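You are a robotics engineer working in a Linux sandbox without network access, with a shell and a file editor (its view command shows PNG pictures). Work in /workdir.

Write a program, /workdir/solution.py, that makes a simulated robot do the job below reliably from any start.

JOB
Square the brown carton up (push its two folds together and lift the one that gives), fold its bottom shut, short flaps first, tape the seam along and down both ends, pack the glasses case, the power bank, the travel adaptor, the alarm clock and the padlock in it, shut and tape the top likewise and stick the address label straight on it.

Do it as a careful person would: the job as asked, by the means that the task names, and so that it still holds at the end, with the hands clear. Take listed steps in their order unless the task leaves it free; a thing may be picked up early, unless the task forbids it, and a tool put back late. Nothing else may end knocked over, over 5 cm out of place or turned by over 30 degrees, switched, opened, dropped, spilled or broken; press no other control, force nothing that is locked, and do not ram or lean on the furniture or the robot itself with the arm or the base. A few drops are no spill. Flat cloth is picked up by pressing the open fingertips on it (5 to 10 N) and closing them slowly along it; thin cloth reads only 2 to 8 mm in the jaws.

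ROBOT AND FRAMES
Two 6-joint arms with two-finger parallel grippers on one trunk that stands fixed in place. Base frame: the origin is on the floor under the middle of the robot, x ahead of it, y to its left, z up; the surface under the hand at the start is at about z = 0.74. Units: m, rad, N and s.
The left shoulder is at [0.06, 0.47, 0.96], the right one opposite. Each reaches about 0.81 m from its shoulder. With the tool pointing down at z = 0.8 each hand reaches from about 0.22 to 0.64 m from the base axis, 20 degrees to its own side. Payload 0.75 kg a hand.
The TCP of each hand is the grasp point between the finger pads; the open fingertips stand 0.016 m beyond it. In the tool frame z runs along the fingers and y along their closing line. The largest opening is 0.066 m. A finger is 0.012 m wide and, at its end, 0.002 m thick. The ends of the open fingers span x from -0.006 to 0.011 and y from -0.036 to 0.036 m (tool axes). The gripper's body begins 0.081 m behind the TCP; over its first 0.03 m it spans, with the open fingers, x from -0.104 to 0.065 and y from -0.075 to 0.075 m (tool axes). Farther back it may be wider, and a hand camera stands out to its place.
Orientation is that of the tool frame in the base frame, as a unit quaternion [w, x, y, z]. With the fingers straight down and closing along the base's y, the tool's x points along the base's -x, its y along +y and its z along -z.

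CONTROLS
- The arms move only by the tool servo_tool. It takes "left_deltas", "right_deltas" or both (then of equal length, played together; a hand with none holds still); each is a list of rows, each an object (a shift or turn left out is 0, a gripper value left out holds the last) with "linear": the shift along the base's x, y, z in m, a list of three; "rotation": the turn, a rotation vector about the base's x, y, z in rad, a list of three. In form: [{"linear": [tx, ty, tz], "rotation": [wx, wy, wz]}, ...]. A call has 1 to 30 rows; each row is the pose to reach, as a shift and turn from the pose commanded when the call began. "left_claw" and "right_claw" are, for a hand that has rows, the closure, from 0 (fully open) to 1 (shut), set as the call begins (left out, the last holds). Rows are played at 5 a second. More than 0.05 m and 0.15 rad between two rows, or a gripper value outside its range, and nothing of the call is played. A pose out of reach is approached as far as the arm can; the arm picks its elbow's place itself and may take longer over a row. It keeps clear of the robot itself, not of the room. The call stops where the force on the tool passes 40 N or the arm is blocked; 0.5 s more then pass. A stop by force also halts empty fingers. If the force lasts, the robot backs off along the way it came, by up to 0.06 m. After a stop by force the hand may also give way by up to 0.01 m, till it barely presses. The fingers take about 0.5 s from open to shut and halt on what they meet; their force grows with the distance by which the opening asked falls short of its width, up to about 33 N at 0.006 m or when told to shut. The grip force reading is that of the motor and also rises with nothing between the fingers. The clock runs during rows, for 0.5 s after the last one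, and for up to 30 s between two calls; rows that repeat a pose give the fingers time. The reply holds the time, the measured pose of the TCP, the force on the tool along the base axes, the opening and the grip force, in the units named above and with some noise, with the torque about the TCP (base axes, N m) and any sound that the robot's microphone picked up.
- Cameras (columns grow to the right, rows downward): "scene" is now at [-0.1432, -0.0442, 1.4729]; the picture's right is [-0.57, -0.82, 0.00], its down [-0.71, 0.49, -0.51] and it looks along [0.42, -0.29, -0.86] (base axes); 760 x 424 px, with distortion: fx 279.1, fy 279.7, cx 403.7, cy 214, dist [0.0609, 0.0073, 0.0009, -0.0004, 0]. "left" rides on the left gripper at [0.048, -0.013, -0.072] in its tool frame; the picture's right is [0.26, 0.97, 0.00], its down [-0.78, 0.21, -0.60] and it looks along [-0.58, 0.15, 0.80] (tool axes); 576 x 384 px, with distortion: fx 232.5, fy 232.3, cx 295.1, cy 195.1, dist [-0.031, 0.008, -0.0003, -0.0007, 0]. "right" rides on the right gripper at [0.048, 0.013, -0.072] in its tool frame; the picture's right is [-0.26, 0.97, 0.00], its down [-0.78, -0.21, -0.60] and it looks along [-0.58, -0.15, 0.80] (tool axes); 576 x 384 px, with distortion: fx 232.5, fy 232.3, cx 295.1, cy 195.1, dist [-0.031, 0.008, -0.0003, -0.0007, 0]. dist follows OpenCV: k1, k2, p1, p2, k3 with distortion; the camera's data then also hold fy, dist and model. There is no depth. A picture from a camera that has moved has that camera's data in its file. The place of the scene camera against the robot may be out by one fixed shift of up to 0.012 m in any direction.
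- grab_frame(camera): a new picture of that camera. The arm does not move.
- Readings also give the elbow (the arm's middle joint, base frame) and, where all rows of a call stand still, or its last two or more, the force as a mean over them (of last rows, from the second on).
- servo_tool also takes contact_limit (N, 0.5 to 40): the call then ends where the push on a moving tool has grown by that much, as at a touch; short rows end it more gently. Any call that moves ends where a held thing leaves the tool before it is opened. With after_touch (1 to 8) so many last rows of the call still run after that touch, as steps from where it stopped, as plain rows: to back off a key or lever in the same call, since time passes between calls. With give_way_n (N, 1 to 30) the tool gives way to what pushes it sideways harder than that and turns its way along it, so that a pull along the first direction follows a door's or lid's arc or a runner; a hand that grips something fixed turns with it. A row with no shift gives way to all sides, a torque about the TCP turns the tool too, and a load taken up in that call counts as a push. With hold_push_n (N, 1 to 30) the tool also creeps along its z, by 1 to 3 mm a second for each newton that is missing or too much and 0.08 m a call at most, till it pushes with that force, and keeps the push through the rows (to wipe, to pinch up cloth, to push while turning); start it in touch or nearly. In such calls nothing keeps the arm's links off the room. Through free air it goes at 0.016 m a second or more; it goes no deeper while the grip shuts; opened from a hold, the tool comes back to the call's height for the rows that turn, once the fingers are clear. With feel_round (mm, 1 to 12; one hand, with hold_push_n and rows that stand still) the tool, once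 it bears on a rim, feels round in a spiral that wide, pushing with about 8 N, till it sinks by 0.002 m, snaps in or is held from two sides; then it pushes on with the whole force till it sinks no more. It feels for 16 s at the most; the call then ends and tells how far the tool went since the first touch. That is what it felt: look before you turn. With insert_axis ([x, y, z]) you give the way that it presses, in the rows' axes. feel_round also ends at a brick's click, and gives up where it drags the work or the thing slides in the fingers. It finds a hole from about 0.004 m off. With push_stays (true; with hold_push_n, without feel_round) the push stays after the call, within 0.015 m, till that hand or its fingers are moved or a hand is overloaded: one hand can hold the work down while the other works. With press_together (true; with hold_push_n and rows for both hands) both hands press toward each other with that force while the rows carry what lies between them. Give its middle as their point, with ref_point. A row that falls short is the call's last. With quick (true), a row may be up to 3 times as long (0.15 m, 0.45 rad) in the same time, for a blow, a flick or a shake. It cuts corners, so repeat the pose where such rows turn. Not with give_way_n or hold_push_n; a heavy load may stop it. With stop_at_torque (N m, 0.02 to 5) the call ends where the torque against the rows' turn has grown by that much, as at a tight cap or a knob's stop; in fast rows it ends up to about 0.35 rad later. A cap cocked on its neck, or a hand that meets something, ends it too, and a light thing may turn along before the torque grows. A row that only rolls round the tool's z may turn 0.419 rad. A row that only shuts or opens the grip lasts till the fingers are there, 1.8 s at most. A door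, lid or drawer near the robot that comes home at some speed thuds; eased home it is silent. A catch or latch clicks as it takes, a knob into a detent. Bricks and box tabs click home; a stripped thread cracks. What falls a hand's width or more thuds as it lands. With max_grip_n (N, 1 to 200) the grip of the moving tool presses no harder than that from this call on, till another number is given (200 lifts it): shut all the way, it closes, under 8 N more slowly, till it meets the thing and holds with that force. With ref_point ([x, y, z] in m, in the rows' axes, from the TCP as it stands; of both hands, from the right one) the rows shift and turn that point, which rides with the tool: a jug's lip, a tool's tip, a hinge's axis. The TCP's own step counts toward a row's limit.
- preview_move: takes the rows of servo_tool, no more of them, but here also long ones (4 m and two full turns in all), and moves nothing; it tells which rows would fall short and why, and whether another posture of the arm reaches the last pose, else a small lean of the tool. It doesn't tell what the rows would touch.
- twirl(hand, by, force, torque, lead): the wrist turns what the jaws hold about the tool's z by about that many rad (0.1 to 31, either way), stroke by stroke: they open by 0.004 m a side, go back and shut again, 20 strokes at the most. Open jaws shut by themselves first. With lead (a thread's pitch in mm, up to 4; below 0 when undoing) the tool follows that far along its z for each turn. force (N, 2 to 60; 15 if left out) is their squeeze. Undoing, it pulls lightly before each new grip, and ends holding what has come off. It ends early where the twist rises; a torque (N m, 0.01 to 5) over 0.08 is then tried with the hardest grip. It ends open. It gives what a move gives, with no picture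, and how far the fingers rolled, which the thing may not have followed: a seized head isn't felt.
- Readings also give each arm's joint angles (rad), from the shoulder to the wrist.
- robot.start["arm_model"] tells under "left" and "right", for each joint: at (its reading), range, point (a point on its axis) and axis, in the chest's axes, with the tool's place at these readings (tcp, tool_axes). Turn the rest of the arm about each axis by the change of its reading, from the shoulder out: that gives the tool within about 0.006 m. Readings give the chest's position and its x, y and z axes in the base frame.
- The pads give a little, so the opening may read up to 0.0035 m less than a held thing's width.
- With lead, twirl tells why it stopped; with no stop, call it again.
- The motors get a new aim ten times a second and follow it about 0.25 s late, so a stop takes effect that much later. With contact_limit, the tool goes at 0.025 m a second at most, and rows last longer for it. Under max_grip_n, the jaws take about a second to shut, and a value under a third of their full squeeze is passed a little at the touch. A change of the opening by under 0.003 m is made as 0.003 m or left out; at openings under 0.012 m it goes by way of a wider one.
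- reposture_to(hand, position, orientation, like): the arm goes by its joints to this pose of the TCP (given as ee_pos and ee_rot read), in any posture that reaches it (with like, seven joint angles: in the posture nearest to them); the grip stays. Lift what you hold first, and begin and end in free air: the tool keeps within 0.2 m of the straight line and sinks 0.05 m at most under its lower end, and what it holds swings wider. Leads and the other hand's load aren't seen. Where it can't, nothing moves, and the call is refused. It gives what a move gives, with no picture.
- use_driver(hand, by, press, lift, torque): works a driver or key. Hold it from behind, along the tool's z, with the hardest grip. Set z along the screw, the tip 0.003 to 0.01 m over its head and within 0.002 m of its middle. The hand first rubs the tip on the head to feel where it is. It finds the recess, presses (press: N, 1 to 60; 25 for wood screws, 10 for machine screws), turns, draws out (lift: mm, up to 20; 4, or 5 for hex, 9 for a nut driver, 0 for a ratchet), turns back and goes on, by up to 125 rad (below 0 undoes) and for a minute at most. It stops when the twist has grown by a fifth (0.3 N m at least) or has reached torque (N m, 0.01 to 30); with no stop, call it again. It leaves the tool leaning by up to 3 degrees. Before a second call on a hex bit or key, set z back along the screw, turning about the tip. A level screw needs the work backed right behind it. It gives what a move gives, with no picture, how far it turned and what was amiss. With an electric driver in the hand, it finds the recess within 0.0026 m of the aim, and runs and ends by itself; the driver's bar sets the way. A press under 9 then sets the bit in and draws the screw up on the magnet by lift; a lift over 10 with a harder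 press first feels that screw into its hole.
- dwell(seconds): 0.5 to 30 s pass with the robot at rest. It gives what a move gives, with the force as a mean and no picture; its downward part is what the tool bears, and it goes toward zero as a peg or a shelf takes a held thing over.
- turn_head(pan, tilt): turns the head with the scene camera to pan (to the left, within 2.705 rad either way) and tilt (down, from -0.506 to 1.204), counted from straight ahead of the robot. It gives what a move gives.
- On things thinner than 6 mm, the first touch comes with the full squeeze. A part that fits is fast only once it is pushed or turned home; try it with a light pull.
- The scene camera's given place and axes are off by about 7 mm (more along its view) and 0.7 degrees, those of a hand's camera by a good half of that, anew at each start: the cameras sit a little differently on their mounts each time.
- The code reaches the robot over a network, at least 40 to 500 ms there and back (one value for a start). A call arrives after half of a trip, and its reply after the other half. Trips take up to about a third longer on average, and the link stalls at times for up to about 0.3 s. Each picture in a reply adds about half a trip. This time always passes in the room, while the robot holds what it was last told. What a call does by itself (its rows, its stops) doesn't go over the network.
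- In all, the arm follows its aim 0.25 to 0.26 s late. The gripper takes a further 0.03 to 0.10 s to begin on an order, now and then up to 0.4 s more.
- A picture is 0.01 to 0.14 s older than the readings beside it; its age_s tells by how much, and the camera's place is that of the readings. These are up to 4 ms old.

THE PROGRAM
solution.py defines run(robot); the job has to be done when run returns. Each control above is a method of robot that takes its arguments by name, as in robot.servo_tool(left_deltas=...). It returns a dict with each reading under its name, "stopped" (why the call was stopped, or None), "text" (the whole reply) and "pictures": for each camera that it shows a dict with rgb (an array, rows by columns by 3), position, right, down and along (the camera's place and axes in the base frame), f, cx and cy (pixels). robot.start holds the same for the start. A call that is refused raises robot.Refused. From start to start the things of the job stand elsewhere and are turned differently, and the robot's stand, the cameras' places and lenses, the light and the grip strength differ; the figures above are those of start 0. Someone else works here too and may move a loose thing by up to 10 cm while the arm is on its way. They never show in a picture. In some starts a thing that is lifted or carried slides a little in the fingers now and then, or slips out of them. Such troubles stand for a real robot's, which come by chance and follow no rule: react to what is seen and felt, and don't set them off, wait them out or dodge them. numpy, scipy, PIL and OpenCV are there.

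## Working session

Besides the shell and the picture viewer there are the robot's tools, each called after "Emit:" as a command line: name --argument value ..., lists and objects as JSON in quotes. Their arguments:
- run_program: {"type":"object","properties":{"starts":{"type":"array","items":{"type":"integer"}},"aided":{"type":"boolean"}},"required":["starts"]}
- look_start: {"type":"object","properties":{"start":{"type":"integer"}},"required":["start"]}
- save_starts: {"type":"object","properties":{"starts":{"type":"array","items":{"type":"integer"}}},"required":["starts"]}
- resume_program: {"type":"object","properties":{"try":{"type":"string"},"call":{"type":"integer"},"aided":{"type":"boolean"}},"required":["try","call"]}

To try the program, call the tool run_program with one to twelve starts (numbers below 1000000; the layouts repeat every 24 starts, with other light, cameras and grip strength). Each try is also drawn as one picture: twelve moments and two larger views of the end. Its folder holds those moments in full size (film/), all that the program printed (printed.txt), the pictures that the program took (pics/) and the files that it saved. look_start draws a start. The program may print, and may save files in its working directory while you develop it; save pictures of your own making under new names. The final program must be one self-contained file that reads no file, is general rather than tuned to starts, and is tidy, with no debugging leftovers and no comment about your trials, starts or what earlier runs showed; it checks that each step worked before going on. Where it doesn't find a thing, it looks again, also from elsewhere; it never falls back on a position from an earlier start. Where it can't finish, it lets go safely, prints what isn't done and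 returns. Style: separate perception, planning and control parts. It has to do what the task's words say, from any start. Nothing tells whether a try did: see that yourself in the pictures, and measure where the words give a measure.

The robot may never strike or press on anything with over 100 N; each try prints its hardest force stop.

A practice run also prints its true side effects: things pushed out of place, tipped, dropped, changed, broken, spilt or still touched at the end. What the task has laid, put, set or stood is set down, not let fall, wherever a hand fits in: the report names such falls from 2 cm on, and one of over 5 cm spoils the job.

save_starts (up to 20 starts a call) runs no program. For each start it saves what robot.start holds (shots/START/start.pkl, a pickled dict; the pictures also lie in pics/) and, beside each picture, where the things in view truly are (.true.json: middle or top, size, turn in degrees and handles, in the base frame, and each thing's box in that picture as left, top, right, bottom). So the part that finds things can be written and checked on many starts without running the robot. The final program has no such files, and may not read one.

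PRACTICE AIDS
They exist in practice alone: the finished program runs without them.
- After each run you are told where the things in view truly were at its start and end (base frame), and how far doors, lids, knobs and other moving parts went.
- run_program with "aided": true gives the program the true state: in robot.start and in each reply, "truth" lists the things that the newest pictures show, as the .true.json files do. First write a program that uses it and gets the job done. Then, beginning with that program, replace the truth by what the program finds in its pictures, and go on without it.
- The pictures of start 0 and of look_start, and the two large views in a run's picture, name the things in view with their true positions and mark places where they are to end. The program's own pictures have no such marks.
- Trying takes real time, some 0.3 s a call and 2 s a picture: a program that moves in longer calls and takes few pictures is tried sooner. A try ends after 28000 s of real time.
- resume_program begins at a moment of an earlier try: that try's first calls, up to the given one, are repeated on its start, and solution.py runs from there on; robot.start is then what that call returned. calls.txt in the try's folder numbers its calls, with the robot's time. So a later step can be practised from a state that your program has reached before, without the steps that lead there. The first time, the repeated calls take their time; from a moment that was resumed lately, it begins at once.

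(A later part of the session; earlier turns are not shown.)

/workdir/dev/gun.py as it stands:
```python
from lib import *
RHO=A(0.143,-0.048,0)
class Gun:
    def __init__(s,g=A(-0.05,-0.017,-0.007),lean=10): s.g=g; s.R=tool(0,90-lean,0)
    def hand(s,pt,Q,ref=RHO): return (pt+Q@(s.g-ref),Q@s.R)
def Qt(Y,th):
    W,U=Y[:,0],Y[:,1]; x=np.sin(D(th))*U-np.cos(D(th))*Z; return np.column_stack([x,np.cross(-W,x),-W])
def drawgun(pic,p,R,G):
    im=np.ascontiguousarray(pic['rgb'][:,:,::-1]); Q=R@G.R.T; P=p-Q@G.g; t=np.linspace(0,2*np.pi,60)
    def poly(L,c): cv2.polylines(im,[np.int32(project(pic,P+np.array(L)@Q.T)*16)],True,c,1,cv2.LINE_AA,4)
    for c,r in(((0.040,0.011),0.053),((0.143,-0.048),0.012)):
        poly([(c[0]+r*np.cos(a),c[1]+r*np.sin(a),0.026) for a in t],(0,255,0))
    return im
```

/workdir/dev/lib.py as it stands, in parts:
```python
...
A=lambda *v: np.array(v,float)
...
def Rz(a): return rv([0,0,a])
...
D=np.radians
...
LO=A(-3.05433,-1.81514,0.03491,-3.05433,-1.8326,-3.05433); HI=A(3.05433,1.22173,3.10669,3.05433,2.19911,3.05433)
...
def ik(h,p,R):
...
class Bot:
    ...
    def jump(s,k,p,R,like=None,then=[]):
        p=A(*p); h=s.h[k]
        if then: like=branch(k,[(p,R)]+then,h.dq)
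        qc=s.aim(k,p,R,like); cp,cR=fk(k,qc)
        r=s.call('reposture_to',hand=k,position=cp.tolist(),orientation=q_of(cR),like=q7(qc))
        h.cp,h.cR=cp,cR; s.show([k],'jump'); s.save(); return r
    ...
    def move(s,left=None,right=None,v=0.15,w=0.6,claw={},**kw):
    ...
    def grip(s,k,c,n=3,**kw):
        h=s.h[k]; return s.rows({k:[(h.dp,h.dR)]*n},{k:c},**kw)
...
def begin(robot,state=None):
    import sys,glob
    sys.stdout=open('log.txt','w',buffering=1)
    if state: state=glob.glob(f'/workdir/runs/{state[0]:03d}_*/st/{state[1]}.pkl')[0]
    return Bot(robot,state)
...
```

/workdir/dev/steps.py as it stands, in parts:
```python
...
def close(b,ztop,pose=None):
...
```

```bash
cd /workdir
cat solution.py; cat dev/dry; cat dev/log; cat dev/view.py; cat tmp/an.py; cat shots/14/pics/*scene.true.json | head -c 2500
```

```text
import sys; sys.path.insert(0,'/workdir/dev')
from steps import *
def run(robot):
    b=begin(robot,(45,104)); close(b,0.9345)
#!/usr/bin/env python3
import sys,os,pickle,runpy,io; sys.path.insert(0,'/workdir/dev')
import lib; from lib import *
os.makedirs('/workdir/tmp/dry',exist_ok=True); os.chdir('/workdir/tmp/dry')
class R:
    class Refused(Exception): pass
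    start=pickle.load(open('/workdir/shots/14/start.pkl','rb'))
def call(s,name,**kw):
    s.n+=1
    for k,h in s.h.items():
        if hasattr(h,'dq'): h.p,h.R,h.q=h.dp,h.dR,h.dq-h.off
        if k+'_deltas' in kw:
            p=np.zeros(3);Q=np.eye(3)
            for d in kw[k+'_deltas']:
                p2=A(*d['linear']);Q2=rv(d['rotation'])
                if np.linalg.norm(p2-p)>0.05 or np.linalg.norm(logR(Q2@Q.T))>0.15: sys.stderr.write(f'step too big call {s.n} {k}\n')
                p,Q=p2,Q2
    s.last={'stopped':None,'text':'','pictures':R.start['pictures']}; return s.last
Bot.see=lambda s,*a:(call(s,"x"),s.truth.__setitem__("brown carton",eval(os.environ.get("BOX","dict(centre=[0.373,-0.157,0.886],yaw=-54)"))))
Bot.call=call; Bot.save=lambda s:None; Bot.pic=lambda s,c,t=None:call(s,'x')['pictures'][c]
oa=Bot.aim
def aim(s,k,p,R_,q=None):
    q0=s.h[k].dq; r=oa(s,k,p,R_,q)
    if np.abs(r-q0).max()>0.6 and sys._getframe(1).f_code.co_name!='jump': sys.stderr.write(f'joint jump call {s.n} {k} {q0.round(2)} {r.round(2)}\n')
    if np.any(r<LO+0.01) or np.any(r>HI-0.01): sys.stderr.write(f'limit call {s.n} {k} {r.round(2)}\n')
    return r
Bot.aim=aim
runpy.run_path('/workdir/solution.py')['run'](R()); sys.stderr.write('dry ok\n')
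#!/bin/bash
d=$(ls -dt /workdir/runs/*/ | head -1); echo $d; cat $d/log.txt | sed 's/  */ /g' | sed -E 's/ (back|front|left|right)[BT]=-?0(\.[0-4])? / /g; s/ (back|front|left|right)[BT]=-?0(\.[0-4])? / /g; s/ rows / /; s/\[ /[/g; s/ \]/]/g' | grep -E "${2:-.}" | tail -${1:-100}; cat $d/printed.txt | tail -8
import sys,glob,os,cv2
sys.path.insert(0,'/workdir/tmp'); from mont import *
# view.py run [cols] [scale] [filter...]
def last(): return sorted(glob.glob('/workdir/runs/*'),key=os.path.getmtime)[-1]
run=sys.argv[1]; run=last() if run=='last' else glob.glob(f'/workdir/runs/{run}*')[0]
cols=int(sys.argv[2]); sc=float(sys.argv[3]); flt=sys.argv[4:]
crop=None
if flt and flt[0].startswith('c:'): crop=list(map(int,flt[0][2:].split(','))); flt=flt[1:]
ims=[]
for f in sorted(glob.glob(run+'/my/*.png')):
    b=os.path.basename(f)
    if flt and not any(x in b for x in flt): continue
    i=cv2.imread(f)
    if 'scene' in b:
        if crop: i=i[crop[1]:crop[3],crop[0]:crop[2]]; i=cv2.resize(i,None,fx=576/i.shape[1],fy=576/i.shape[1],interpolation=cv2.INTER_CUBIC)
    else: i=cv2.rotate(i,cv2.ROTATE_180)
    i=i.copy(); cv2.putText(i,b[:-4],(4,16),0,0.55,(0,0,255),2); ims.append(i)
cv2.imwrite('/workdir/tmp/v.png',montage(ims,cols,sc)); print(run,len(ims))
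import sys; sys.path.insert(0,'dev')
from gun import *
import lib
c=A(0.4385,-0.1735,0.936); Y=Rz(D(23)); W=Y[:,0]; U=Y[:,1]
lib.LO[3:]=-9; lib.HI[3:]=9
for lean in(10,35):
  G=Gun(lean=lean); print('lean',lean)
  for u,z,th in((-0.137,-0.05,5),(-0.137,0.012,0),(-0.05,0.012,-15),(0.05,0.012,-30),(0.137,0.012,-50),(0.137,-0.05,-58),(0.137,-0.05,-25)):
    print(u,z,th,[np.degrees(q).round(0) for q in ik('right',*G.hand(c+U*u+Z*z,Qt(Y,th)))])
{"time_s": 0.0, "things": [{"name": "brown carton", "centre": [0.497, -0.145, 0.742], "size": [0.25, 0.096, 0.004], "yaw": -90.0, "tilt": 0, "foot_top_z": [0.74, 0.743]}, {"name": "glasses case", "centre": [0.437, 0.213, 0.757], "size": [0.14, 0.052, 0.034], "yaw": -2.0, "tilt": 0, "foot_top_z": [0.74, 0.774], "box": [317, 234, 345, 280]}, {"name": "brown carton inside", "top": [0.455, -0.145, 0.841], "size": [0.238, 0.183], "yaw": -90.0}, {"name": "power bank", "centre": [0.427, 0.128, 0.751], "size": [0.092, 0.048, 0.022], "yaw": 3.0, "tilt": 0, "foot_top_z": [0.74, 0.762], "box": [353, 245, 372, 277]}, {"name": "travel adaptor", "centre": [0.559, 0.03, 0.759], "size": [0.048, 0.048, 0.038], "yaw": -88.0, "tilt": 0, "foot_top_z": [0.74, 0.778], "box": [391, 213, 408, 232]}, {"name": "alarm clock", "centre": [0.487, 0.043, 0.752], "size": [0.056, 0.054, 0.025], "yaw": -95.0, "tilt": 0, "foot_top_z": [0.74, 0.765], "box": [384, 233, 404, 253]}, {"name": "padlock", "centre": [0.41, 0.307, 0.749], "size": [0.038, 0.064, 0.018], "yaw": -45.0, "tilt": 0, "foot_top_z": [0.74, 0.758], "box": [286, 258, 308, 279]}, {"name": "address label", "centre": [0.63, 0.168, 0.815], "size": [0.092, 0.13, 0.0], "yaw": -90.0, "tilt": 0, "foot_top_z": [0.815, 0.816], "box": [338, 178, 370, 208]}, {"name": "brown carton left bottom flap", "centre": [0.403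, -0.117, 0.749], "handles": [[0.362, -0.149, 0.75]], "moves": "turns", "axis": [0.0, -1.0, 0.03], "pivot": [0.453, -0.117, 0.749], "now": 0.0, "shut_open": [90.0, 0.0], "box": [417, 252, 492, 286]}, {"name": "brown carton front bottom flap", "centre": [0.399, -0.145, 0.742], "handles": [[0.358, -0.104, 0.742]], "moves": "turns", "axis": [0.0, 1.0, 0.0], "pivot": [0.449, -0.145, 0.742], "now": 0.0, "shut_open": [90.0, 0.0], "box": [417, 256, 514, 289]}, {"name": "label feeder", "centre": [0.648, 0.168, 0.777], "size": [0.12, 0.118, 0.075], "yaw": -90.0, "tilt": 0, "foot_top_z": [0.74, 0.815], "box": [335, 176, 377, 216]}, {"name": "brown carton left wall", "centre": [0.497, -0.117, 0.749], "moves": "turns", "axis": [-1.0, 0.0, 0.0], "pivot": [0.497, -0.215, 0.751], "now": 2.0, "shut_open": [90.0, 0.0], "box": [416, 228, 487, 255]}, {"name": "brown carton back bottom flap", "centre": [0.399, -0.34, 0.752], "handles": [[0.358, -0.381, 0.752]], "moves": "turns", "axis": [0.0, -1.0, 0.0], "pivot": [0.449, -0.34, 0.752], "now": 0.0, "shut_open": [90.0, 0.0], "box": [489, 254, 595, 287]}, {"name": "brown carton right bottom flap", "c
```

View /workdir/start0/pics/000_right.png

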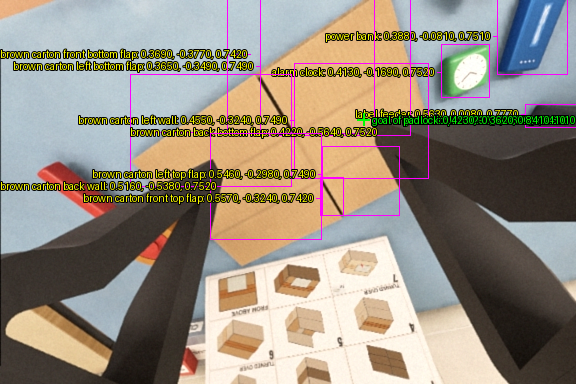

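```bash
cd /workdir; cat > solution.py <<'E'
import sys; sys.path.insert(0,'/workdir/dev')
from steps import *
def run(robot):
    b=begin(robot,(46,169)); HL,HR=b.h['left'],b.h['right']
    P=A(0.511,-0.57,0.769); Q=Rz(D(5)); G=Gun(); O=np.zeros(3)
    b.pic('right')
    p,R=G.hand(P,Q,O)
    b.move(right=(p+Z*0.07,R),claw={'right':0}); b.pic('right'); b.move(right=(p,R),v=0.05); b.grip('right',1,6,max_grip_n=200); b.pic('right')
    pv=A(0.143,-0.058,-0.028); pw=P+Q@pv
    b.move(right=[G.hand(pw,Q@Rx(D(a)),pv) for a in (12,24,36,48)],w=0.4); b.pic('right'); b.see('scene','gun')
    HR.load=(0.37,G.R.T@(A(0.03,0,0)-G.g))
    b.move(right=(HR.dp+Z*0.2,None),v=0.1); b.pic('right'); b.see('scene','gun')
    c=A(0.445,-0.1767,0.9363); Y=Rz(D(10)); W,U=Y[:,0],Y[:,1]
    def T(u,z,th): return G.hand(c+U*u+Z*z,Qt(Y,th))
    path=[T(-0.139,-0.05,5),T(-0.139,0.012,0),T(-0.05,0.012,-15),T(0.139,0.012,-50),T(0.139,-0.05,-58)]
    b.jump('right',*T(-0.19,-0.05,5),then=path); b.pic('right'); b.see('scene','gun')
E
BOX="dict(centre=[0.347,-0.194,0.886],yaw=-80)" dev/dry
```

```text
no clean branch right -10.804414362934335
dry ok
```

```bash
cd /workdir; cat > tmp/an.py <<'E'
import sys; sys.path.insert(0,'dev')
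from gun import *
import lib
c=A(0.445,-0.1767,0.9363); Y=Rz(D(10)); W=Y[:,0]; U=Y[:,1]
lib.LO[3:]=-9; lib.HI[3:]=9
for lean in(0,10,25):
  G=Gun(lean=lean); print('lean',lean)
  for u,z,th in((-0.19,-0.05,5),(-0.139,-0.05,5),(-0.139,0.012,0),(-0.05,0.012,-15),(0.05,0.012,-30),(0.139,0.012,-50),(0.139,-0.05,-58),(0.139,-0.05,-25)):
    p,R=G.hand(c+U*u+Z*z,Qt(Y,th)); print(u,z,th,p.round(3),[np.degrees(q).round(0) for q in ik('right',p,R)])
E
python3 tmp/an.py
```

```text
lean 0
-0.19 -0.05 5 [ 0.493 -0.41   1.076] [array([  6., -10., 139., 174.,  39.,  10.]), array([   6.,  -10.,  139.,   -6.,  -39., -170.])]
-0.139 -0.05 5 [ 0.484 -0.359  1.076] [array([  18.,  -10.,  139., -167.,   40.,   -5.]), array([ 18., -10., 139.,  13., -40., 175.])]
-0.139 0.012 0 [ 0.481 -0.343  1.141] [array([  22.,  -17.,  131., -152.,   27.,  -25.]), array([ 22., -17., 131.,  28., -27., 155.])]
-0.05 0.012 -15 [ 0.457 -0.205  1.143] [array([  49.,   -5.,  119., -117.,   45.,  -70.]), array([ 49.,  -5., 119.,  63., -45., 110.])]
0.05 0.012 -30 [ 0.431 -0.058  1.131] [array([  65.,   15.,   95., -104.,   58.,  -96.]), array([ 65.,  15.,  95.,  76., -58.,  84.])]
0.139 0.012 -50 [0.406 0.087 1.096] [array([  74.,   43.,   56.,  -94.,   64., -131.]), array([ 74.,  43.,  56.,  86., -64.,  49.])]
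0.139 -0.05 -58 [0.402 0.106 1.015] [array([  75.,   52.,   54.,  -97.,   66., -130.]), array([ 75.,  52.,  54.,  83., -66.,  50.])]
0.139 -0.05 -25 [0.418 0.014 1.074] [array([  70.,   30.,   83., -103.,   63.,  -89.]), array([ 70.,  30.,  83.,  77., -63.,  91.])]
lean 10
-0.19 -0.05 5 [ 0.493 -0.41   1.076] [array([  6., -14., 135., 166.,  22.,  17.]), array([   6.,  -14.,  135.,  -14.,  -22., -163.])]
-0.139 -0.05 5 [ 0.484 -0.359  1.076] [array([  18.,  -14.,  135., -162.,   22.,  -10.]), array([ 18., -14., 135.,  18., -22., 170.])]
-0.139 0.012 0 [ 0.481 -0.343  1.141] [array([  22.,  -19.,  126., -119.,   14.,  -59.]), array([ 22., -19., 126.,  61., -14., 121.])]
-0.05 0.012 -15 [ 0.457 -0.205  1.143] [array([ 50.,  -6., 113., -95.,  42., -90.]), array([ 50.,  -6., 113.,  85., -42.,  90.])]
0.05 0.012 -30 [ 0.431 -0.058  1.131] [array([  66.,   16.,   88.,  -88.,   60., -110.]), array([ 66.,  16.,  88.,  92., -60.,  70.])]
0.139 0.012 -50 [0.406 0.087 1.096] [array([  75.,   50.,   37.,  -83.,   73., -145.]), array([ 75.,  50.,  37.,  97., -73.,  35.])]
0.139 -0.05 -58 [0.402 0.106 1.015] [array([  76.,   60.,   34.,  -86.,   74., -145.]), array([ 76.,  60.,  34.,  94., -74.,  35.])]
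0.139 -0.05 -25 [0.418 0.014 1.074] [array([  71.,   30.,   76.,  -88.,   64., -102.]), array([ 71.,  30.,  76.,  92., -64.,  78.])]
lean 25
-0.19 -0.05 5 [ 0.493 -0.41   1.076] [array([  5., -16., 126.,  56.,   8., 127.]), array([   5.,  -16.,  126., -124.,   -8.,  -53.])]
-0.139 -0.05 5 [ 0.484 -0.359  1.076] [array([  16.,  -16.,  126.,  -38.,    6., -134.]), array([ 16., -16., 126., 142.,  -6.,  46.])]
-0.139 0.012 0 [ 0.481 -0.343  1.141] [array([  21.,  -18.,  115.,  -30.,   21., -146.]), array([ 21., -18., 115., 150., -21.,  34.])]
-0.05 0.012 -15 [ 0.457 -0.205  1.143] [array([  50.,   -4.,  102.,  -64.,   48., -119.]), array([ 50.,  -4., 102., 116., -48.,  61.])]
0.05 0.012 -30 [ 0.431 -0.058  1.131] [array([  66.,   21.,   72.,  -68.,   70., -127.]), array([ 66.,  21.,  72., 112., -70.,  53.])]
0.139 0.012 -50 [0.406 0.087 1.096] []
0.139 -0.05 -58 [0.402 0.106 1.015] []
0.139 -0.05 -25 [0.418 0.014 1.074] [array([  70.,   34.,   60.,  -68.,   71., -120.]), array([ 70.,  34.,  60., 112., -71.,  60.])]
```

```bash
cd /workdir; sed -i 's/G=Gun();/G=Gun(lean=5);/; s/path=\[T(-0.139,-0.05,5),T(-0.139,0.012,0)/path=[T(-0.139,-0.05,-5),T(-0.139,0.012,-8)/; s/T(-0.19,-0.05,5)/T(-0.165,-0.03,-10)/' solution.py; BOX="dict(centre=[0.347,-0.194,0.886],yaw=-80)" dev/dry
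```

```text
dry ok
```

```bash
cd /workdir; python3 - <<'E'
s=open('solution.py').read()
s=s.replace("b.jump('right',*T(-0.165,-0.03,-10),then=path); b.pic('right'); b.see('scene','gun')","b.jump('right',*T(-0.24,0.04,-35),then=[T(-0.165,-0.03,-10)]+path); b.pic('right'); b.see('scene','gun'); b.move(right=T(-0.165,-0.03,-10),v=0.08); b.pic('right'); b.see('scene','gun')")
open('solution.py','w').write(s)
E
BOX="dict(centre=[0.347,-0.194,0.886],yaw=-80)" dev/dry
```

```text
dry ok
```

Emit:
resume_program --try "046_start14" --call 169 --aided true

```text
start 14: the program crashed; ended at 288 s after 13 calls; force stops 0; side effects: post carton back bottom is still touched; post carton front bottom is still touched; post gun is still touched; picture: runs/047_start14/film.png
truly, at the start (base frame, m): brown carton middle [0.497, -0.145, 0.742], turned -90.0 degrees; glasses case middle [0.437, 0.213, 0.757], turned -2.0 degrees; brown carton inside top [0.455, -0.145, 0.841], turned -90.0 degrees; power bank middle [0.427, 0.128, 0.751], turned 3.0 degrees; travel adaptor middle [0.559, 0.03, 0.759], turned -88.0 degrees; alarm clock middle [0.487, 0.043, 0.752], turned -95.0 degrees; padlock middle [0.41, 0.307, 0.749], turned -45.0 degrees; address label middle [0.63, 0.168, 0.815], turned -90.0 degrees; brown carton left bottom flap middle [0.403, -0.117, 0.749], turned to 0.0 degrees (shut 90.0, open 0.0); brown carton front bottom flap middle [0.399, -0.145, 0.742], turned to 0.0 degrees (shut 90.0, open 0.0); label feeder middle [0.648, 0.168, 0.777], turned -90.0 degrees; brown carton left wall middle [0.497, -0.117, 0.749], turned to 2.0 degrees (shut 90.0, open 0.0); brown carton back bottom flap middle [0.399, -0.34, 0.752], turned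 to 0.0 degrees (shut 90.0, open 0.0); brown carton right bottom flap middle [0.403, -0.368, 0.745], turned to -0.0 degrees (shut 90.0, open 0.0)
truly, at the end (base frame, m): brown carton middle [0.347, -0.194, 0.886], turned -80.0 degrees; glasses case middle [0.437, 0.213, 0.757], turned -2.0 degrees; brown carton inside top [0.445, -0.177, 0.929], turned -80.0 degrees; power bank middle [0.432, 0.134, 0.751], turned 4.0 degrees; travel adaptor middle [0.545, 0.079, 0.759], turned -137.0 degrees; alarm clock middle [0.5, 0.343, 0.752], turned -95.0 degrees; padlock middle [0.41, 0.307, 0.749], turned -45.0 degrees; address label middle [0.63, 0.168, 0.815], turned -90.0 degrees; brown carton left bottom flap middle [0.432, -0.101, 0.931], turned to 90.0 degrees (shut 90.0, open 0.0); brown carton left wall middle [0.424, -0.052, 0.886], turned to 89.9 degrees (shut 90.0, open 0.0); red tape gun middle [0.514, -0.593, 0.983], turned 27.0 degrees; brown carton front bottom flap middle [0.396, -0.185, 0.934], turned to 90.2 degrees (shut 90.0, open 0.0); brown carton back bottom flap middle [0.494, -0.169, 0.934], turned to 90.2 degrees (shut 90.0, open 0.0); brown carton back wall middle [0.543, -0.161, 0.886], turned to 90.1 degrees (shut 90.0, open 0.0); brown carton left top flap middle [0.424, -0.052, 0.793], turned to -0.0 degrees (shut 90.0, open 0.0); brown carton right bottom flap middle [0.458, -0.253, 0.931], turned to 90.0 degrees (shut 90.0, open 0.0)
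truly, parts that move: brown carton left bottom flap turns from 90 (shut) to 0 (open) degrees: 0 at the start, 0 to 124.8 on the way, 90 at the end; brown carton front bottom flap turns from 90 (shut) to 0 (open) degrees: 0 at the start, 0 to 90.2 on the way, 90.2 at the end; brown carton left wall turns from 90 (shut) to 0 (open) degrees: 2 at the start, 2 to 90 on the way, 89.9 at the end; brown carton back bottom flap turns from 90 (shut) to 0 (open) degrees: 0 at the start, 0 to 90.2 on the way, 90.2 at the end; brown carton right bottom flap turns from 90 (shut) to 0 (open) degrees: -0 at the start, -0 to 126.9 on the way, 90 at the end; brown carton right wall turns from 90 (shut) to 0 (open) degrees: 89 at the start, 89 to 90 on the way, 89.9 at the end; brown carton left top flap turns from 90 (shut) to 0 (open) degrees: -0 at the start, -0 to -0 on the way, -0 at the end; brown carton right top flap turns from 90 (shut) to 0 (open) degrees: 0.2 at the start, 0.2 to 0.2 on the way, 0.2 at the end
Traceback (most recent call last):
  File "solution.py", line 16, in run
    b.jump('right',*T(-0.24,0.04,-35),then=[T(-0.165,-0.03,-10)]+path); b.pic('right'); b.see('scene','gun'); b.move(right=T(-0.165,-0.03,-10),v=0.08); b.pic('right'); b.see('scene','gun')
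    ~~~~~~^^^^^^^^^^^^^^^^^^^^^^^^^^^^^^^^^^^^^^^^^^^^^^^^^^^^^^^^^^^^
  File "/workdir/dev/lib.py", line 128, in jump
    r=s.call('reposture_to',hand=k,position=cp.tolist(),orientation=q_of(cR),like=q7(qc))
  File "/workdir/dev/lib.py", line 105, in call
    try: r=getattr(s.r,name)(**kw)
           ~~~~~~~~~~~~~~~~~^^^^^^
Refused: it found no way there; nothing moved
```

```bash
cd /workdir; dev/log 30 | cut -c1-260; python3 dev/view.py last 3 0.75 c:350,40,760,400
```

```text
/workdir/runs/047_start14/
[171 t=273.4] r p=[0.465 -0.591 0.833] err=[2.6 0.7 0.7] rerr=[0. -0. 0.] f=[-5.8 1.3 3.2] op=0.066 g=0.1
[173 t=276.3] r p=[0.462 -0.591 0.763] err=[-0.4 -0. 0.8] rerr=[-0.1 -0. 0.] f=[-0.2 1.1 3.6] op=0.066 g=0.1
[174 t=278.8] r p=[0.462 -0.591 0.762] err=[-1. 0.3 -0.3] rerr=[-0. 0.1 0.] f=[-5.8 2.1 2.2] op=0.0217 g=21.5
[176 t=282.3] r p=[0.464 -0.619 0.784] err=[-1.2 1.1 -1.1] rerr=[-0.5 0.2 0.4] f=[-9.6 6.5 1.2] op=0.0217 g=20.9
 T back=90.1 backB=90.2 frontB=90.2 left=89.9 leftB=90 rightB=90 | carton [0.347, -0.194, 0.886] yaw -80.0 tilt 90; gun [0.514, -0.612, 0.802] yaw 6.0 tilt 47
[179 t=286.1] r p=[0.465 -0.621 0.984] err=[0.1 -0.2 -1.3] rerr=[0.1 0.8 -0.] f=[2.3 -1.9 -10.7] op=0.0217 g=21.2
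 T back=90.1 backB=90.2 frontB=90.2 left=89.9 leftB=90 rightB=90 | carton [0.347, -0.194, 0.886] yaw -80.0 tilt 90; gun [0.514, -0.593, 0.983] yaw 27.0 tilt 51
REFUSED reposture_to it found no way there; nothing moved
    try: r=getattr(s.r,name)(**kw)
           ~~~~~~~~~~~~~~~~~^^^^^^
           ~~~~~~~~~~~~^^
Refused: it found no way there; nothing moved
/workdir/runs/047_start14 7
```

View /workdir/tmp/v.png

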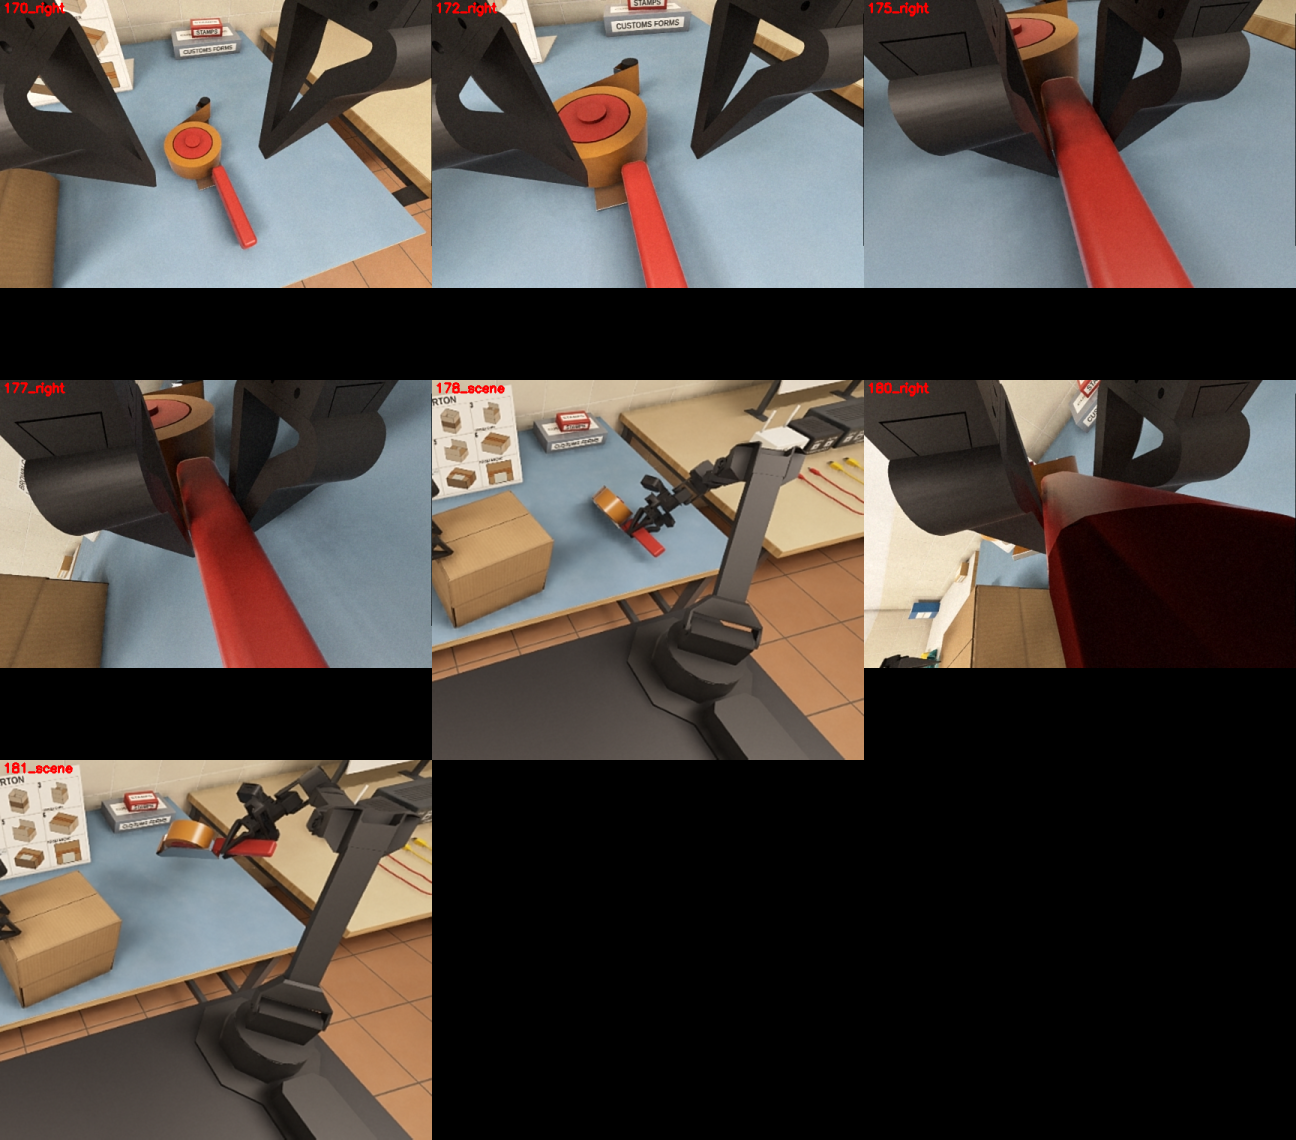

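```bash
cd /workdir; cat > solution.py <<'E'
import sys; sys.path.insert(0,'/workdir/dev')
from steps import *
def run(robot):
    b=begin(robot,(47,175)); HL,HR=b.h['left'],b.h['right']
    P=A(0.511,-0.57,0.769); Q=Rz(D(5)); G=Gun(lean=5); O=np.zeros(3)
    pv=A(0.04,0.064,-0.027); pw=P+Q@pv
    b.move(right=[G.hand(pw+A(0,-0.06,0)*a/75,Rz(D(20*a/75))@Q@Rx(-D(a)),pv) for a in (15,30,45,60,75)],w=0.4); b.pic('right'); b.see('scene','gun')
    HR.load=(0.37,G.R.T@(A(0.03,0,0)-G.g))
    b.move(right=(HR.dp+Z*0.2,None),v=0.1); b.pic('right'); b.see('scene','gun')
    c=A(0.445,-0.1767,0.9363); Y=Rz(D(10)); W,U=Y[:,0],Y[:,1]
    def T(u,z,th): return G.hand(c+U*u+Z*z,Qt(Y,th))
    p,R=T(-0.165,-0.03,-10)
    b.move(right=[(A(0.48,-0.5,1.08),Rz(D(-50))@R),(p-U*0.04,Rz(D(-20))@R)],w=0.5); b.pic('right'); b.see('scene','gun')
    b.move(right=(p,R),v=0.08); b.pic('right'); b.see('scene','gun')
E
BOX="dict(centre=[0.347,-0.194,0.886],yaw=-80)" dev/dry
```

```text
dry ok
```

Emit:
resume_program --try "047_start14" --call 175 --aided true

```text
start 14: the program ran to its end; ended at 297 s after 12 calls; force stops 0; side effects: post carton back bottom is still touched; post carton front bottom is still touched; post gun is still touched; picture: runs/048_start14/film.png
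truly, at the start (base frame, m): brown carton middle [0.497, -0.145, 0.742], turned -90.0 degrees; glasses case middle [0.437, 0.213, 0.757], turned -2.0 degrees; brown carton inside top [0.455, -0.145, 0.841], turned -90.0 degrees; power bank middle [0.427, 0.128, 0.751], turned 3.0 degrees; travel adaptor middle [0.559, 0.03, 0.759], turned -88.0 degrees; alarm clock middle [0.487, 0.043, 0.752], turned -95.0 degrees; padlock middle [0.41, 0.307, 0.749], turned -45.0 degrees; address label middle [0.63, 0.168, 0.815], turned -90.0 degrees; brown carton left bottom flap middle [0.403, -0.117, 0.749], turned to 0.0 degrees (shut 90.0, open 0.0); brown carton front bottom flap middle [0.399, -0.145, 0.742], turned to 0.0 degrees (shut 90.0, open 0.0); label feeder middle [0.648, 0.168, 0.777], turned -90.0 degrees; brown carton left wall middle [0.497, -0.117, 0.749], turned to 2.0 degrees (shut 90.0, open 0.0); brown carton back bottom flap middle [0.399, -0.34, 0.752], turned to 0.0 degrees (shut 90.0, open 0.0); brown carton right bottom flap middle [0.403, -0.368, 0.745], turned to -0.0 degrees (shut 90.0, open 0.0)
truly, at the end (base frame, m): brown carton middle [0.347, -0.194, 0.886], turned -80.0 degrees; glasses case middle [0.437, 0.213, 0.757], turned -2.0 degrees; brown carton inside top [0.445, -0.177, 0.929], turned -80.0 degrees; power bank middle [0.432, 0.134, 0.751], turned 4.0 degrees; travel adaptor middle [0.545, 0.079, 0.759], turned -137.0 degrees; alarm clock middle [0.5, 0.343, 0.752], turned -95.0 degrees; padlock middle [0.41, 0.307, 0.749], turned -45.0 degrees; address label middle [0.63, 0.168, 0.815], turned -90.0 degrees; brown carton left bottom flap middle [0.432, -0.101, 0.931], turned to 90.0 degrees (shut 90.0, open 0.0); brown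 carton left wall middle [0.424, -0.052, 0.886], turned to 89.9 degrees (shut 90.0, open 0.0); red tape gun middle [0.48, -0.366, 1.05], turned -55.0 degrees; brown carton front bottom flap middle [0.396, -0.185, 0.934], turned to 90.2 degrees (shut 90.0, open 0.0); brown carton back bottom flap middle [0.494, -0.169, 0.934], turned to 90.2 degrees (shut 90.0, open 0.0); brown carton back wall middle [0.543, -0.161, 0.886], turned to 90.1 degrees (shut 90.0, open 0.0); brown carton left top flap middle [0.424, -0.052, 0.793], turned to -0.0 degrees (shut 90.0, open 0.0); brown carton right bottom flap middle [0.458, -0.253, 0.931], turned to 90.0 degrees (shut 90.0, open 0.0)
truly, parts that move: brown carton left bottom flap turns from 90 (shut) to 0 (open) degrees: 0 at the start, 0 to 90 on the way, 90 at the end; brown carton front bottom flap turns from 90 (shut) to 0 (open) degrees: 0 at the start, 0 to 90.2 on the way, 90.2 at the end; brown carton left wall turns from 90 (shut) to 0 (open) degrees: 2 at the start, 2 to 89.9 on the way, 89.9 at the end; brown carton back bottom flap turns from 90 (shut) to 0 (open) degrees: 0 at the start, 0 to 90.2 on the way, 90.2 at the end; brown carton right bottom flap turns from 90 (shut) to 0 (open) degrees: -0 at the start, -0 to 90 on the way, 90 at the end; brown carton back wall turns from 90 (shut) to 0 (open) degrees: 90.1 at the start, 90.1 to 90.1 on the way, 90.1 at the end; brown carton left top flap turns from 90 (shut) to 0 (open) degrees: -0 at the start, -0 to -0 on the way, -0 at the end; brown carton front top flap turns from 90 (shut) to 0 (open) degrees: 3.8 at the start, 3.8 to 3.8 on the way, 3.8 at the end
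```

```bash
cd /workdir; dev/log 30 | cut -c1-260; python3 dev/view.py last 4 0.62 c:350,40,760,400
```

```text
/workdir/runs/048_start14/
[176 t=283.5] r p=[0.465 -0.601 0.825] err=[0.7 1.4 -0.8] rerr=[-0.1 0.8 0.2] f=[1.6 0. 2.6] op=0.0217 g=21.3
 T back=90.1 backB=90.2 frontB=90.2 left=89.9 leftB=90 rightB=90 | carton [0.347, -0.194, 0.886] yaw -80.0 tilt 90; gun [0.508, -0.573, 0.808] yaw 21.0 tilt 74
[179 t=287.3] r p=[0.464 -0.601 1.024] err=[-0.1 0.9 -1.1] rerr=[-0.8 1.2 0.4] f=[1.8 0. -11.7] op=0.0217 g=21.5
 T back=90.1 backB=90.2 frontB=90.2 left=89.9 leftB=90 rightB=90 | carton [0.347, -0.194, 0.886] yaw -80.0 tilt 90; gun [0.507, -0.575, 1.008] yaw 21.0 tilt 74
[182 t=293.9] r p=[0.487 -0.374 1.1] err=[-0.1 0.8 -1.7] rerr=[0.5 0.1 -0.7] f=[2.1 2.7 -9.8] op=0.0217 g=20.9
 T back=90.1 backB=90.2 frontB=90.2 left=89.9 leftB=90 rightB=90 | carton [0.347, -0.194, 0.886] yaw -80.0 tilt 90; gun [0.477, -0.402, 1.053] yaw -75.0 tilt 95
[185 t=296.3] r p=[0.481 -0.337 1.098] err=[0.5 -1.6 -4.] rerr=[0.5 0.2 -0.6] f=[9. 7.1 -6.4] op=0.0217 g=21.1
 T back=90.1 backB=90.2 frontB=90.2 left=89.9 leftB=90 rightB=90 | carton [0.347, -0.194, 0.886] yaw -80.0 tilt 90; gun [0.48, -0.366, 1.05] yaw -55.0 tilt 95
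/workdir/runs/048_start14 8
```

View /workdir/tmp/v.png

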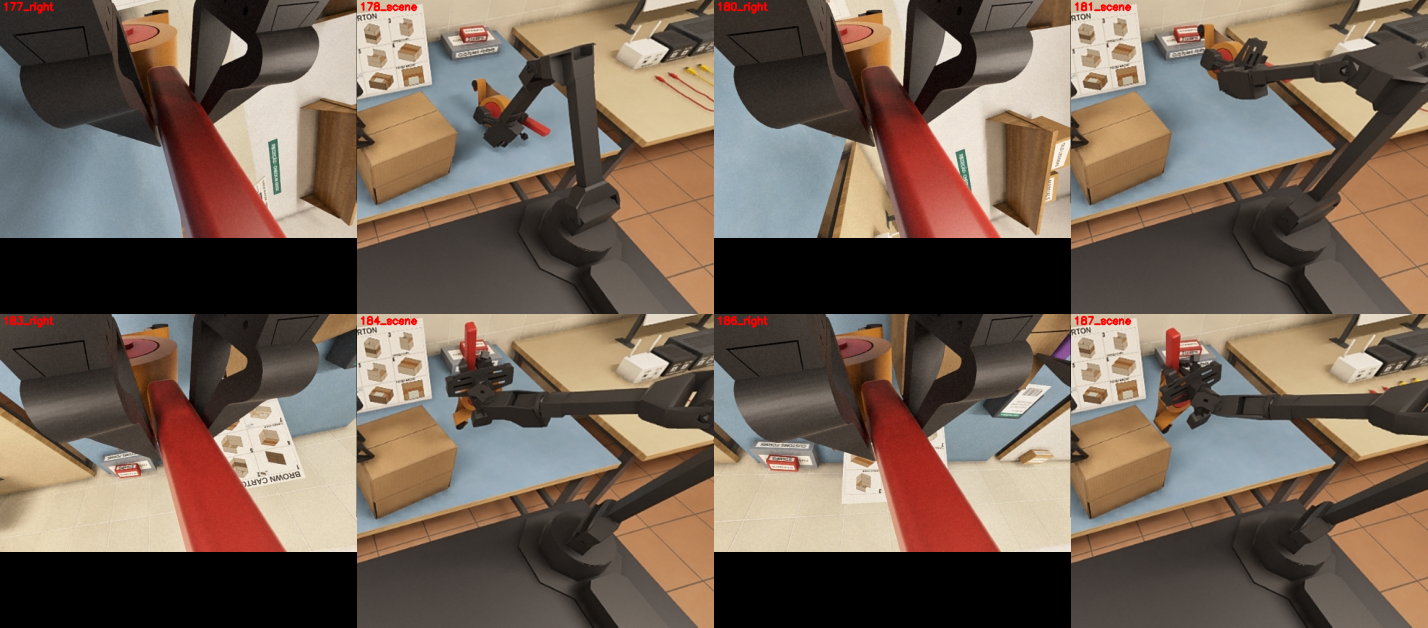

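```bash
cd /workdir; cat > solution.py <<'E'
import sys; sys.path.insert(0,'/workdir/dev')
from steps import *
def run(robot):
    b=begin(robot,(48,187)); HL,HR=b.h['left'],b.h['right']
    G=Gun(lean=10)
    c=A(0.445,-0.1767,0.9363); Y=Rz(D(10)); W,U=Y[:,0],Y[:,1]
    def T(u,z,th): return G.hand(c+U*u+Z*z,Qt(Y,th))
    HR.Fat=G.R.T@(RHO-G.g)
    b.move(right=T(-0.155,-0.05,-8),v=0.05); b.see('scene','gun')
    HR.F=U*3; b.move(right=T(-0.1405,-0.05,-8),v=0.02); b.grip('right',1,3); b.see('scene','gun'); print(list(b.truth))
    b.move(right=T(-0.1405,-0.03,-8),v=0.02); b.see('scene','gun')
    b.move(right=T(-0.1405,0.0,-8),v=0.02); b.see('scene','gun'); b.pic('right')
    HR.F=(U-Z)*2.5; b.move(right=T(-0.137,0.0085,-8),v=0.02)
    HR.F=U*1-Z*4; b.move(right=[T(-0.1285,0.012,-8),T(-0.11,0.012,-10)],v=0.02); b.see('scene','gun')
    b.move(right=T(-0.06,0.012,-14),v=0.03); b.see('scene','gun'); b.pic('right'); b.pic('left')
    b.move(right=T(-0.03,0.012,-15),v=0.03); b.see('scene','gun'); b.pic('left'); print(list(b.truth))
E
BOX="dict(centre=[0.347,-0.194,0.886],yaw=-80)" dev/dry
```

```text
dry ok
```

Emit:
resume_program --try "048_start14" --call 187 --aided true

```text
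start 14: the program ran to its end; ended at 321 s after 20 calls; force stops 0; side effects: post carton back bottom is still touched; post carton front bottom is still touched; post gun is still touched; picture: runs/049_start14/film.png
truly, at the start (base frame, m): brown carton middle [0.497, -0.145, 0.742], turned -90.0 degrees; glasses case middle [0.437, 0.213, 0.757], turned -2.0 degrees; brown carton inside top [0.455, -0.145, 0.841], turned -90.0 degrees; power bank middle [0.427, 0.128, 0.751], turned 3.0 degrees; travel adaptor middle [0.559, 0.03, 0.759], turned -88.0 degrees; alarm clock middle [0.487, 0.043, 0.752], turned -95.0 degrees; padlock middle [0.41, 0.307, 0.749], turned -45.0 degrees; address label middle [0.63, 0.168, 0.815], turned -90.0 degrees; brown carton left bottom flap middle [0.403, -0.117, 0.749], turned to 0.0 degrees (shut 90.0, open 0.0); brown carton front bottom flap middle [0.399, -0.145, 0.742], turned to 0.0 degrees (shut 90.0, open 0.0); label feeder middle [0.648, 0.168, 0.777], turned -90.0 degrees; brown carton left wall middle [0.497, -0.117, 0.749], turned to 2.0 degrees (shut 90.0, open 0.0); brown carton back bottom flap middle [0.399, -0.34, 0.752], turned to 0.0 degrees (shut 90.0, open 0.0); brown carton right bottom flap middle [0.403, -0.368, 0.745], turned to -0.0 degrees (shut 90.0, open 0.0)
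truly, at the end (base frame, m): brown carton middle [0.347, -0.194, 0.886], turned -80.0 degrees; glasses case middle [0.437, 0.213, 0.757], turned -2.0 degrees; brown carton inside top [0.445, -0.177, 0.929], turned -80.0 degrees; power bank middle [0.432, 0.134, 0.751], turned 4.0 degrees; travel adaptor middle [0.545, 0.079, 0.759], turned -137.0 degrees; alarm clock middle [0.5, 0.343, 0.752], turned -95.0 degrees; padlock middle [0.41, 0.307, 0.749], turned -45.0 degrees; address label middle [0.63, 0.168, 0.815], turned -90.0 degrees; brown carton left bottom flap middle [0.432, -0.101, 0.931], turned to 90.0 degrees (shut 90.0, open 0.0); brown carton left wall middle [0.424, -0.052, 0.886], turned to 89.9 degrees (shut 90.0, open 0.0); red tape gun middle [0.449, -0.22, 1.098], turned -82.0 degrees; brown carton front bottom flap middle [0.396, -0.185, 0.934], turned to 90.2 degrees (shut 90.0, open 0.0); brown carton back bottom flap middle [0.494, -0.169, 0.934], turned to 90.2 degrees (shut 90.0, open 0.0); brown carton back wall middle [0.543, -0.16, 0.886], turned to 90.1 degrees (shut 90.0, open 0.0); brown carton left top flap middle [0.424, -0.052, 0.793], turned to -0.0 degrees (shut 90.0, open 0.0); brown carton right bottom flap middle [0.458, -0.253, 0.931], turned to 90.0 degrees (shut 90.0, open 0.0)
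truly, parts that move: brown carton left bottom flap turns from 90 (shut) to 0 (open) degrees: 0 at the start, 0 to 90 on the way, 90 at the end; brown carton front bottom flap turns from 90 (shut) to 0 (open) degrees: 0 at the start, 0 to 90.2 on the way, 90.2 at the end; brown carton left wall turns from 90 (shut) to 0 (open) degrees: 2 at the start, 2 to 89.9 on the way, 89.9 at the end; brown carton back bottom flap turns from 90 (shut) to 0 (open) degrees: 0 at the start, 0 to 90.2 on the way, 90.2 at the end; brown carton right bottom flap turns from 90 (shut) to 0 (open) degrees: -0 at the start, -0 to 90 on the way, 90 at the end; brown carton back wall turns from 90 (shut) to 0 (open) degrees: 90.1 at the start, 90.1 to 90.1 on the way, 90.1 at the end; brown carton left top flap turns from 90 (shut) to 0 (open) degrees: -0 at the start, -0 to -0 on the way, -0 at the end
```

```bash
cd /workdir; dev/log 30 | cut -c1-420; python3 dev/view.py last 4 0.62 c:390,80,590,280
```

```text
/workdir/runs/049_start14/
[188 t=298.8] r p=[0.48 -0.333 1.08] err=[0.1 -0.7 -1.9] rerr=[0.6 -0. -0.2] f=[-6.9 -3.2 -5.3] op=0.0217 g=20.9
 T back=90.1 backB=90.2 frontB=90.2 left=89.9 leftB=90 rightB=90 | carton [0.347, -0.194, 0.886] yaw -80.0 tilt 90; gun [0.474, -0.361, 1.032] yaw -80.0 tilt 90
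[190 t=300.9] r p=[0.476 -0.316 1.08] err=[-0.7 1.8 -1.9] rerr=[0. 0.1 0.2] f=[-5.7 -6.5 -3.6] op=0.0217 g=21.3
[191 t=302.3] r p=[0.477 -0.316 1.08] err=[-0.4 1.8 -1.6] rerr=[0.1 0. 0.2] f=[-5.7 -5.5 -4.2] op=0.0217 g=21.5
 T back=90.1 backB=90.2 frontB=90.2 left=89.9 leftB=90 rightB=90 | carton [0.347, -0.194, 0.886] yaw -80.0 tilt 90; gun [0.471, -0.345, 1.033] yaw -81.0 tilt 90
['brown carton', 'glasses case', 'brown carton inside', 'power bank', 'travel adaptor', 'alarm clock', 'padlock', 'address label', 'brown carton left bottom flap', 'brown carton front bottom flap', 'label feeder', 'brown carton left wall', 'brown carton back bottom flap', 'brown carton right bottom flap', 'brown carton left top flap', 'brown carton front top flap', 'brown carton back wall', 'brown carton back top fla
[193 t=304.9] r p=[0.476 -0.315 1.099] err=[-0.6 2.2 -2.7] rerr=[0.1 0.1 0.2] f=[2.9 1.3 -11.5] op=0.0217 g=21.3
 T back=90.1 backB=90.2 frontB=90.2 left=89.9 leftB=90 rightB=90 | carton [0.347, -0.194, 0.886] yaw -80.0 tilt 90; gun [0.471, -0.345, 1.051] yaw -82.0 tilt 90
[195 t=307.8] r p=[0.476 -0.314 1.129] err=[-0.7 3.8 -2.3] rerr=[-0.1 0.3 0.7] f=[1.7 1.2 -8.4] op=0.0217 g=20.6
 T back=90.1 backB=90.2 frontB=90.2 left=89.9 leftB=90 rightB=90 | carton [0.347, -0.194, 0.886] yaw -80.0 tilt 90; gun [0.471, -0.344, 1.082] yaw -82.0 tilt 90
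[198 t=310.2] r p=[0.476 -0.31 1.135] err=[-0.2 3.8 -5.1] rerr=[0.2 0.8 0.5] f=[3.1 0.1 -8.4] op=0.0217 g=20.6
[199 t=312.8] r p=[0.471 -0.28 1.143] err=[0.1 0.8 -0.8] rerr=[0.5 0.3 0.3] f=[-4. -6.3 -3.1] op=0.0217 g=21.7
 >> heard: rip
 T back=90.1 backB=90.2 frontB=90.2 left=89.9 leftB=90 rightB=90 | carton [0.347, -0.194, 0.886] yaw -80.0 tilt 90; gun [0.465, -0.311, 1.096] yaw -83.0 tilt 90
[201 t=316.3] r p=[0.459 -0.217 1.142] err=[-0.4 1.5 -1.2] rerr=[0.4 0.3 0.] f=[-4.3 -7.2 -3.9] op=0.0217 g=20.6
 >> heard: rip
 T back=90.1 backB=90.2 frontB=90.2 left=89.9 leftB=90 rightB=90 | carton [0.347, -0.194, 0.886] yaw -80.0 tilt 90; gun [0.454, -0.251, 1.097] yaw -82.0 tilt 90
[205 t=319.9] r p=[0.453 -0.185 1.142] err=[-0.2 0.6 -1.] rerr=[0.3 0.3 0.1] f=[-3.5 -7.5 -1.1] op=0.0217 g=20.9
 >> heard: rip
 T back=90.1 backB=90.2 frontB=90.2 left=89.9 leftB=90 rightB=90 | carton [0.347, -0.194, 0.886] yaw -80.0 tilt 90; gun [0.448, -0.22, 1.098] yaw -82.0 tilt 90
['brown carton', 'glasses case', 'brown carton inside', 'power bank', 'travel adaptor', 'alarm clock', 'padlock', 'address label', 'brown carton left bottom flap', 'brown carton front bottom flap', 'label feeder', 'brown carton left wall', 'brown carton back bottom flap', 'brown carton right bottom flap', 'brown carton left top flap', 'brown carton front top flap', 'brown carton back wall', 'brown carton back top fla
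/workdir/runs/049_start14 11
```

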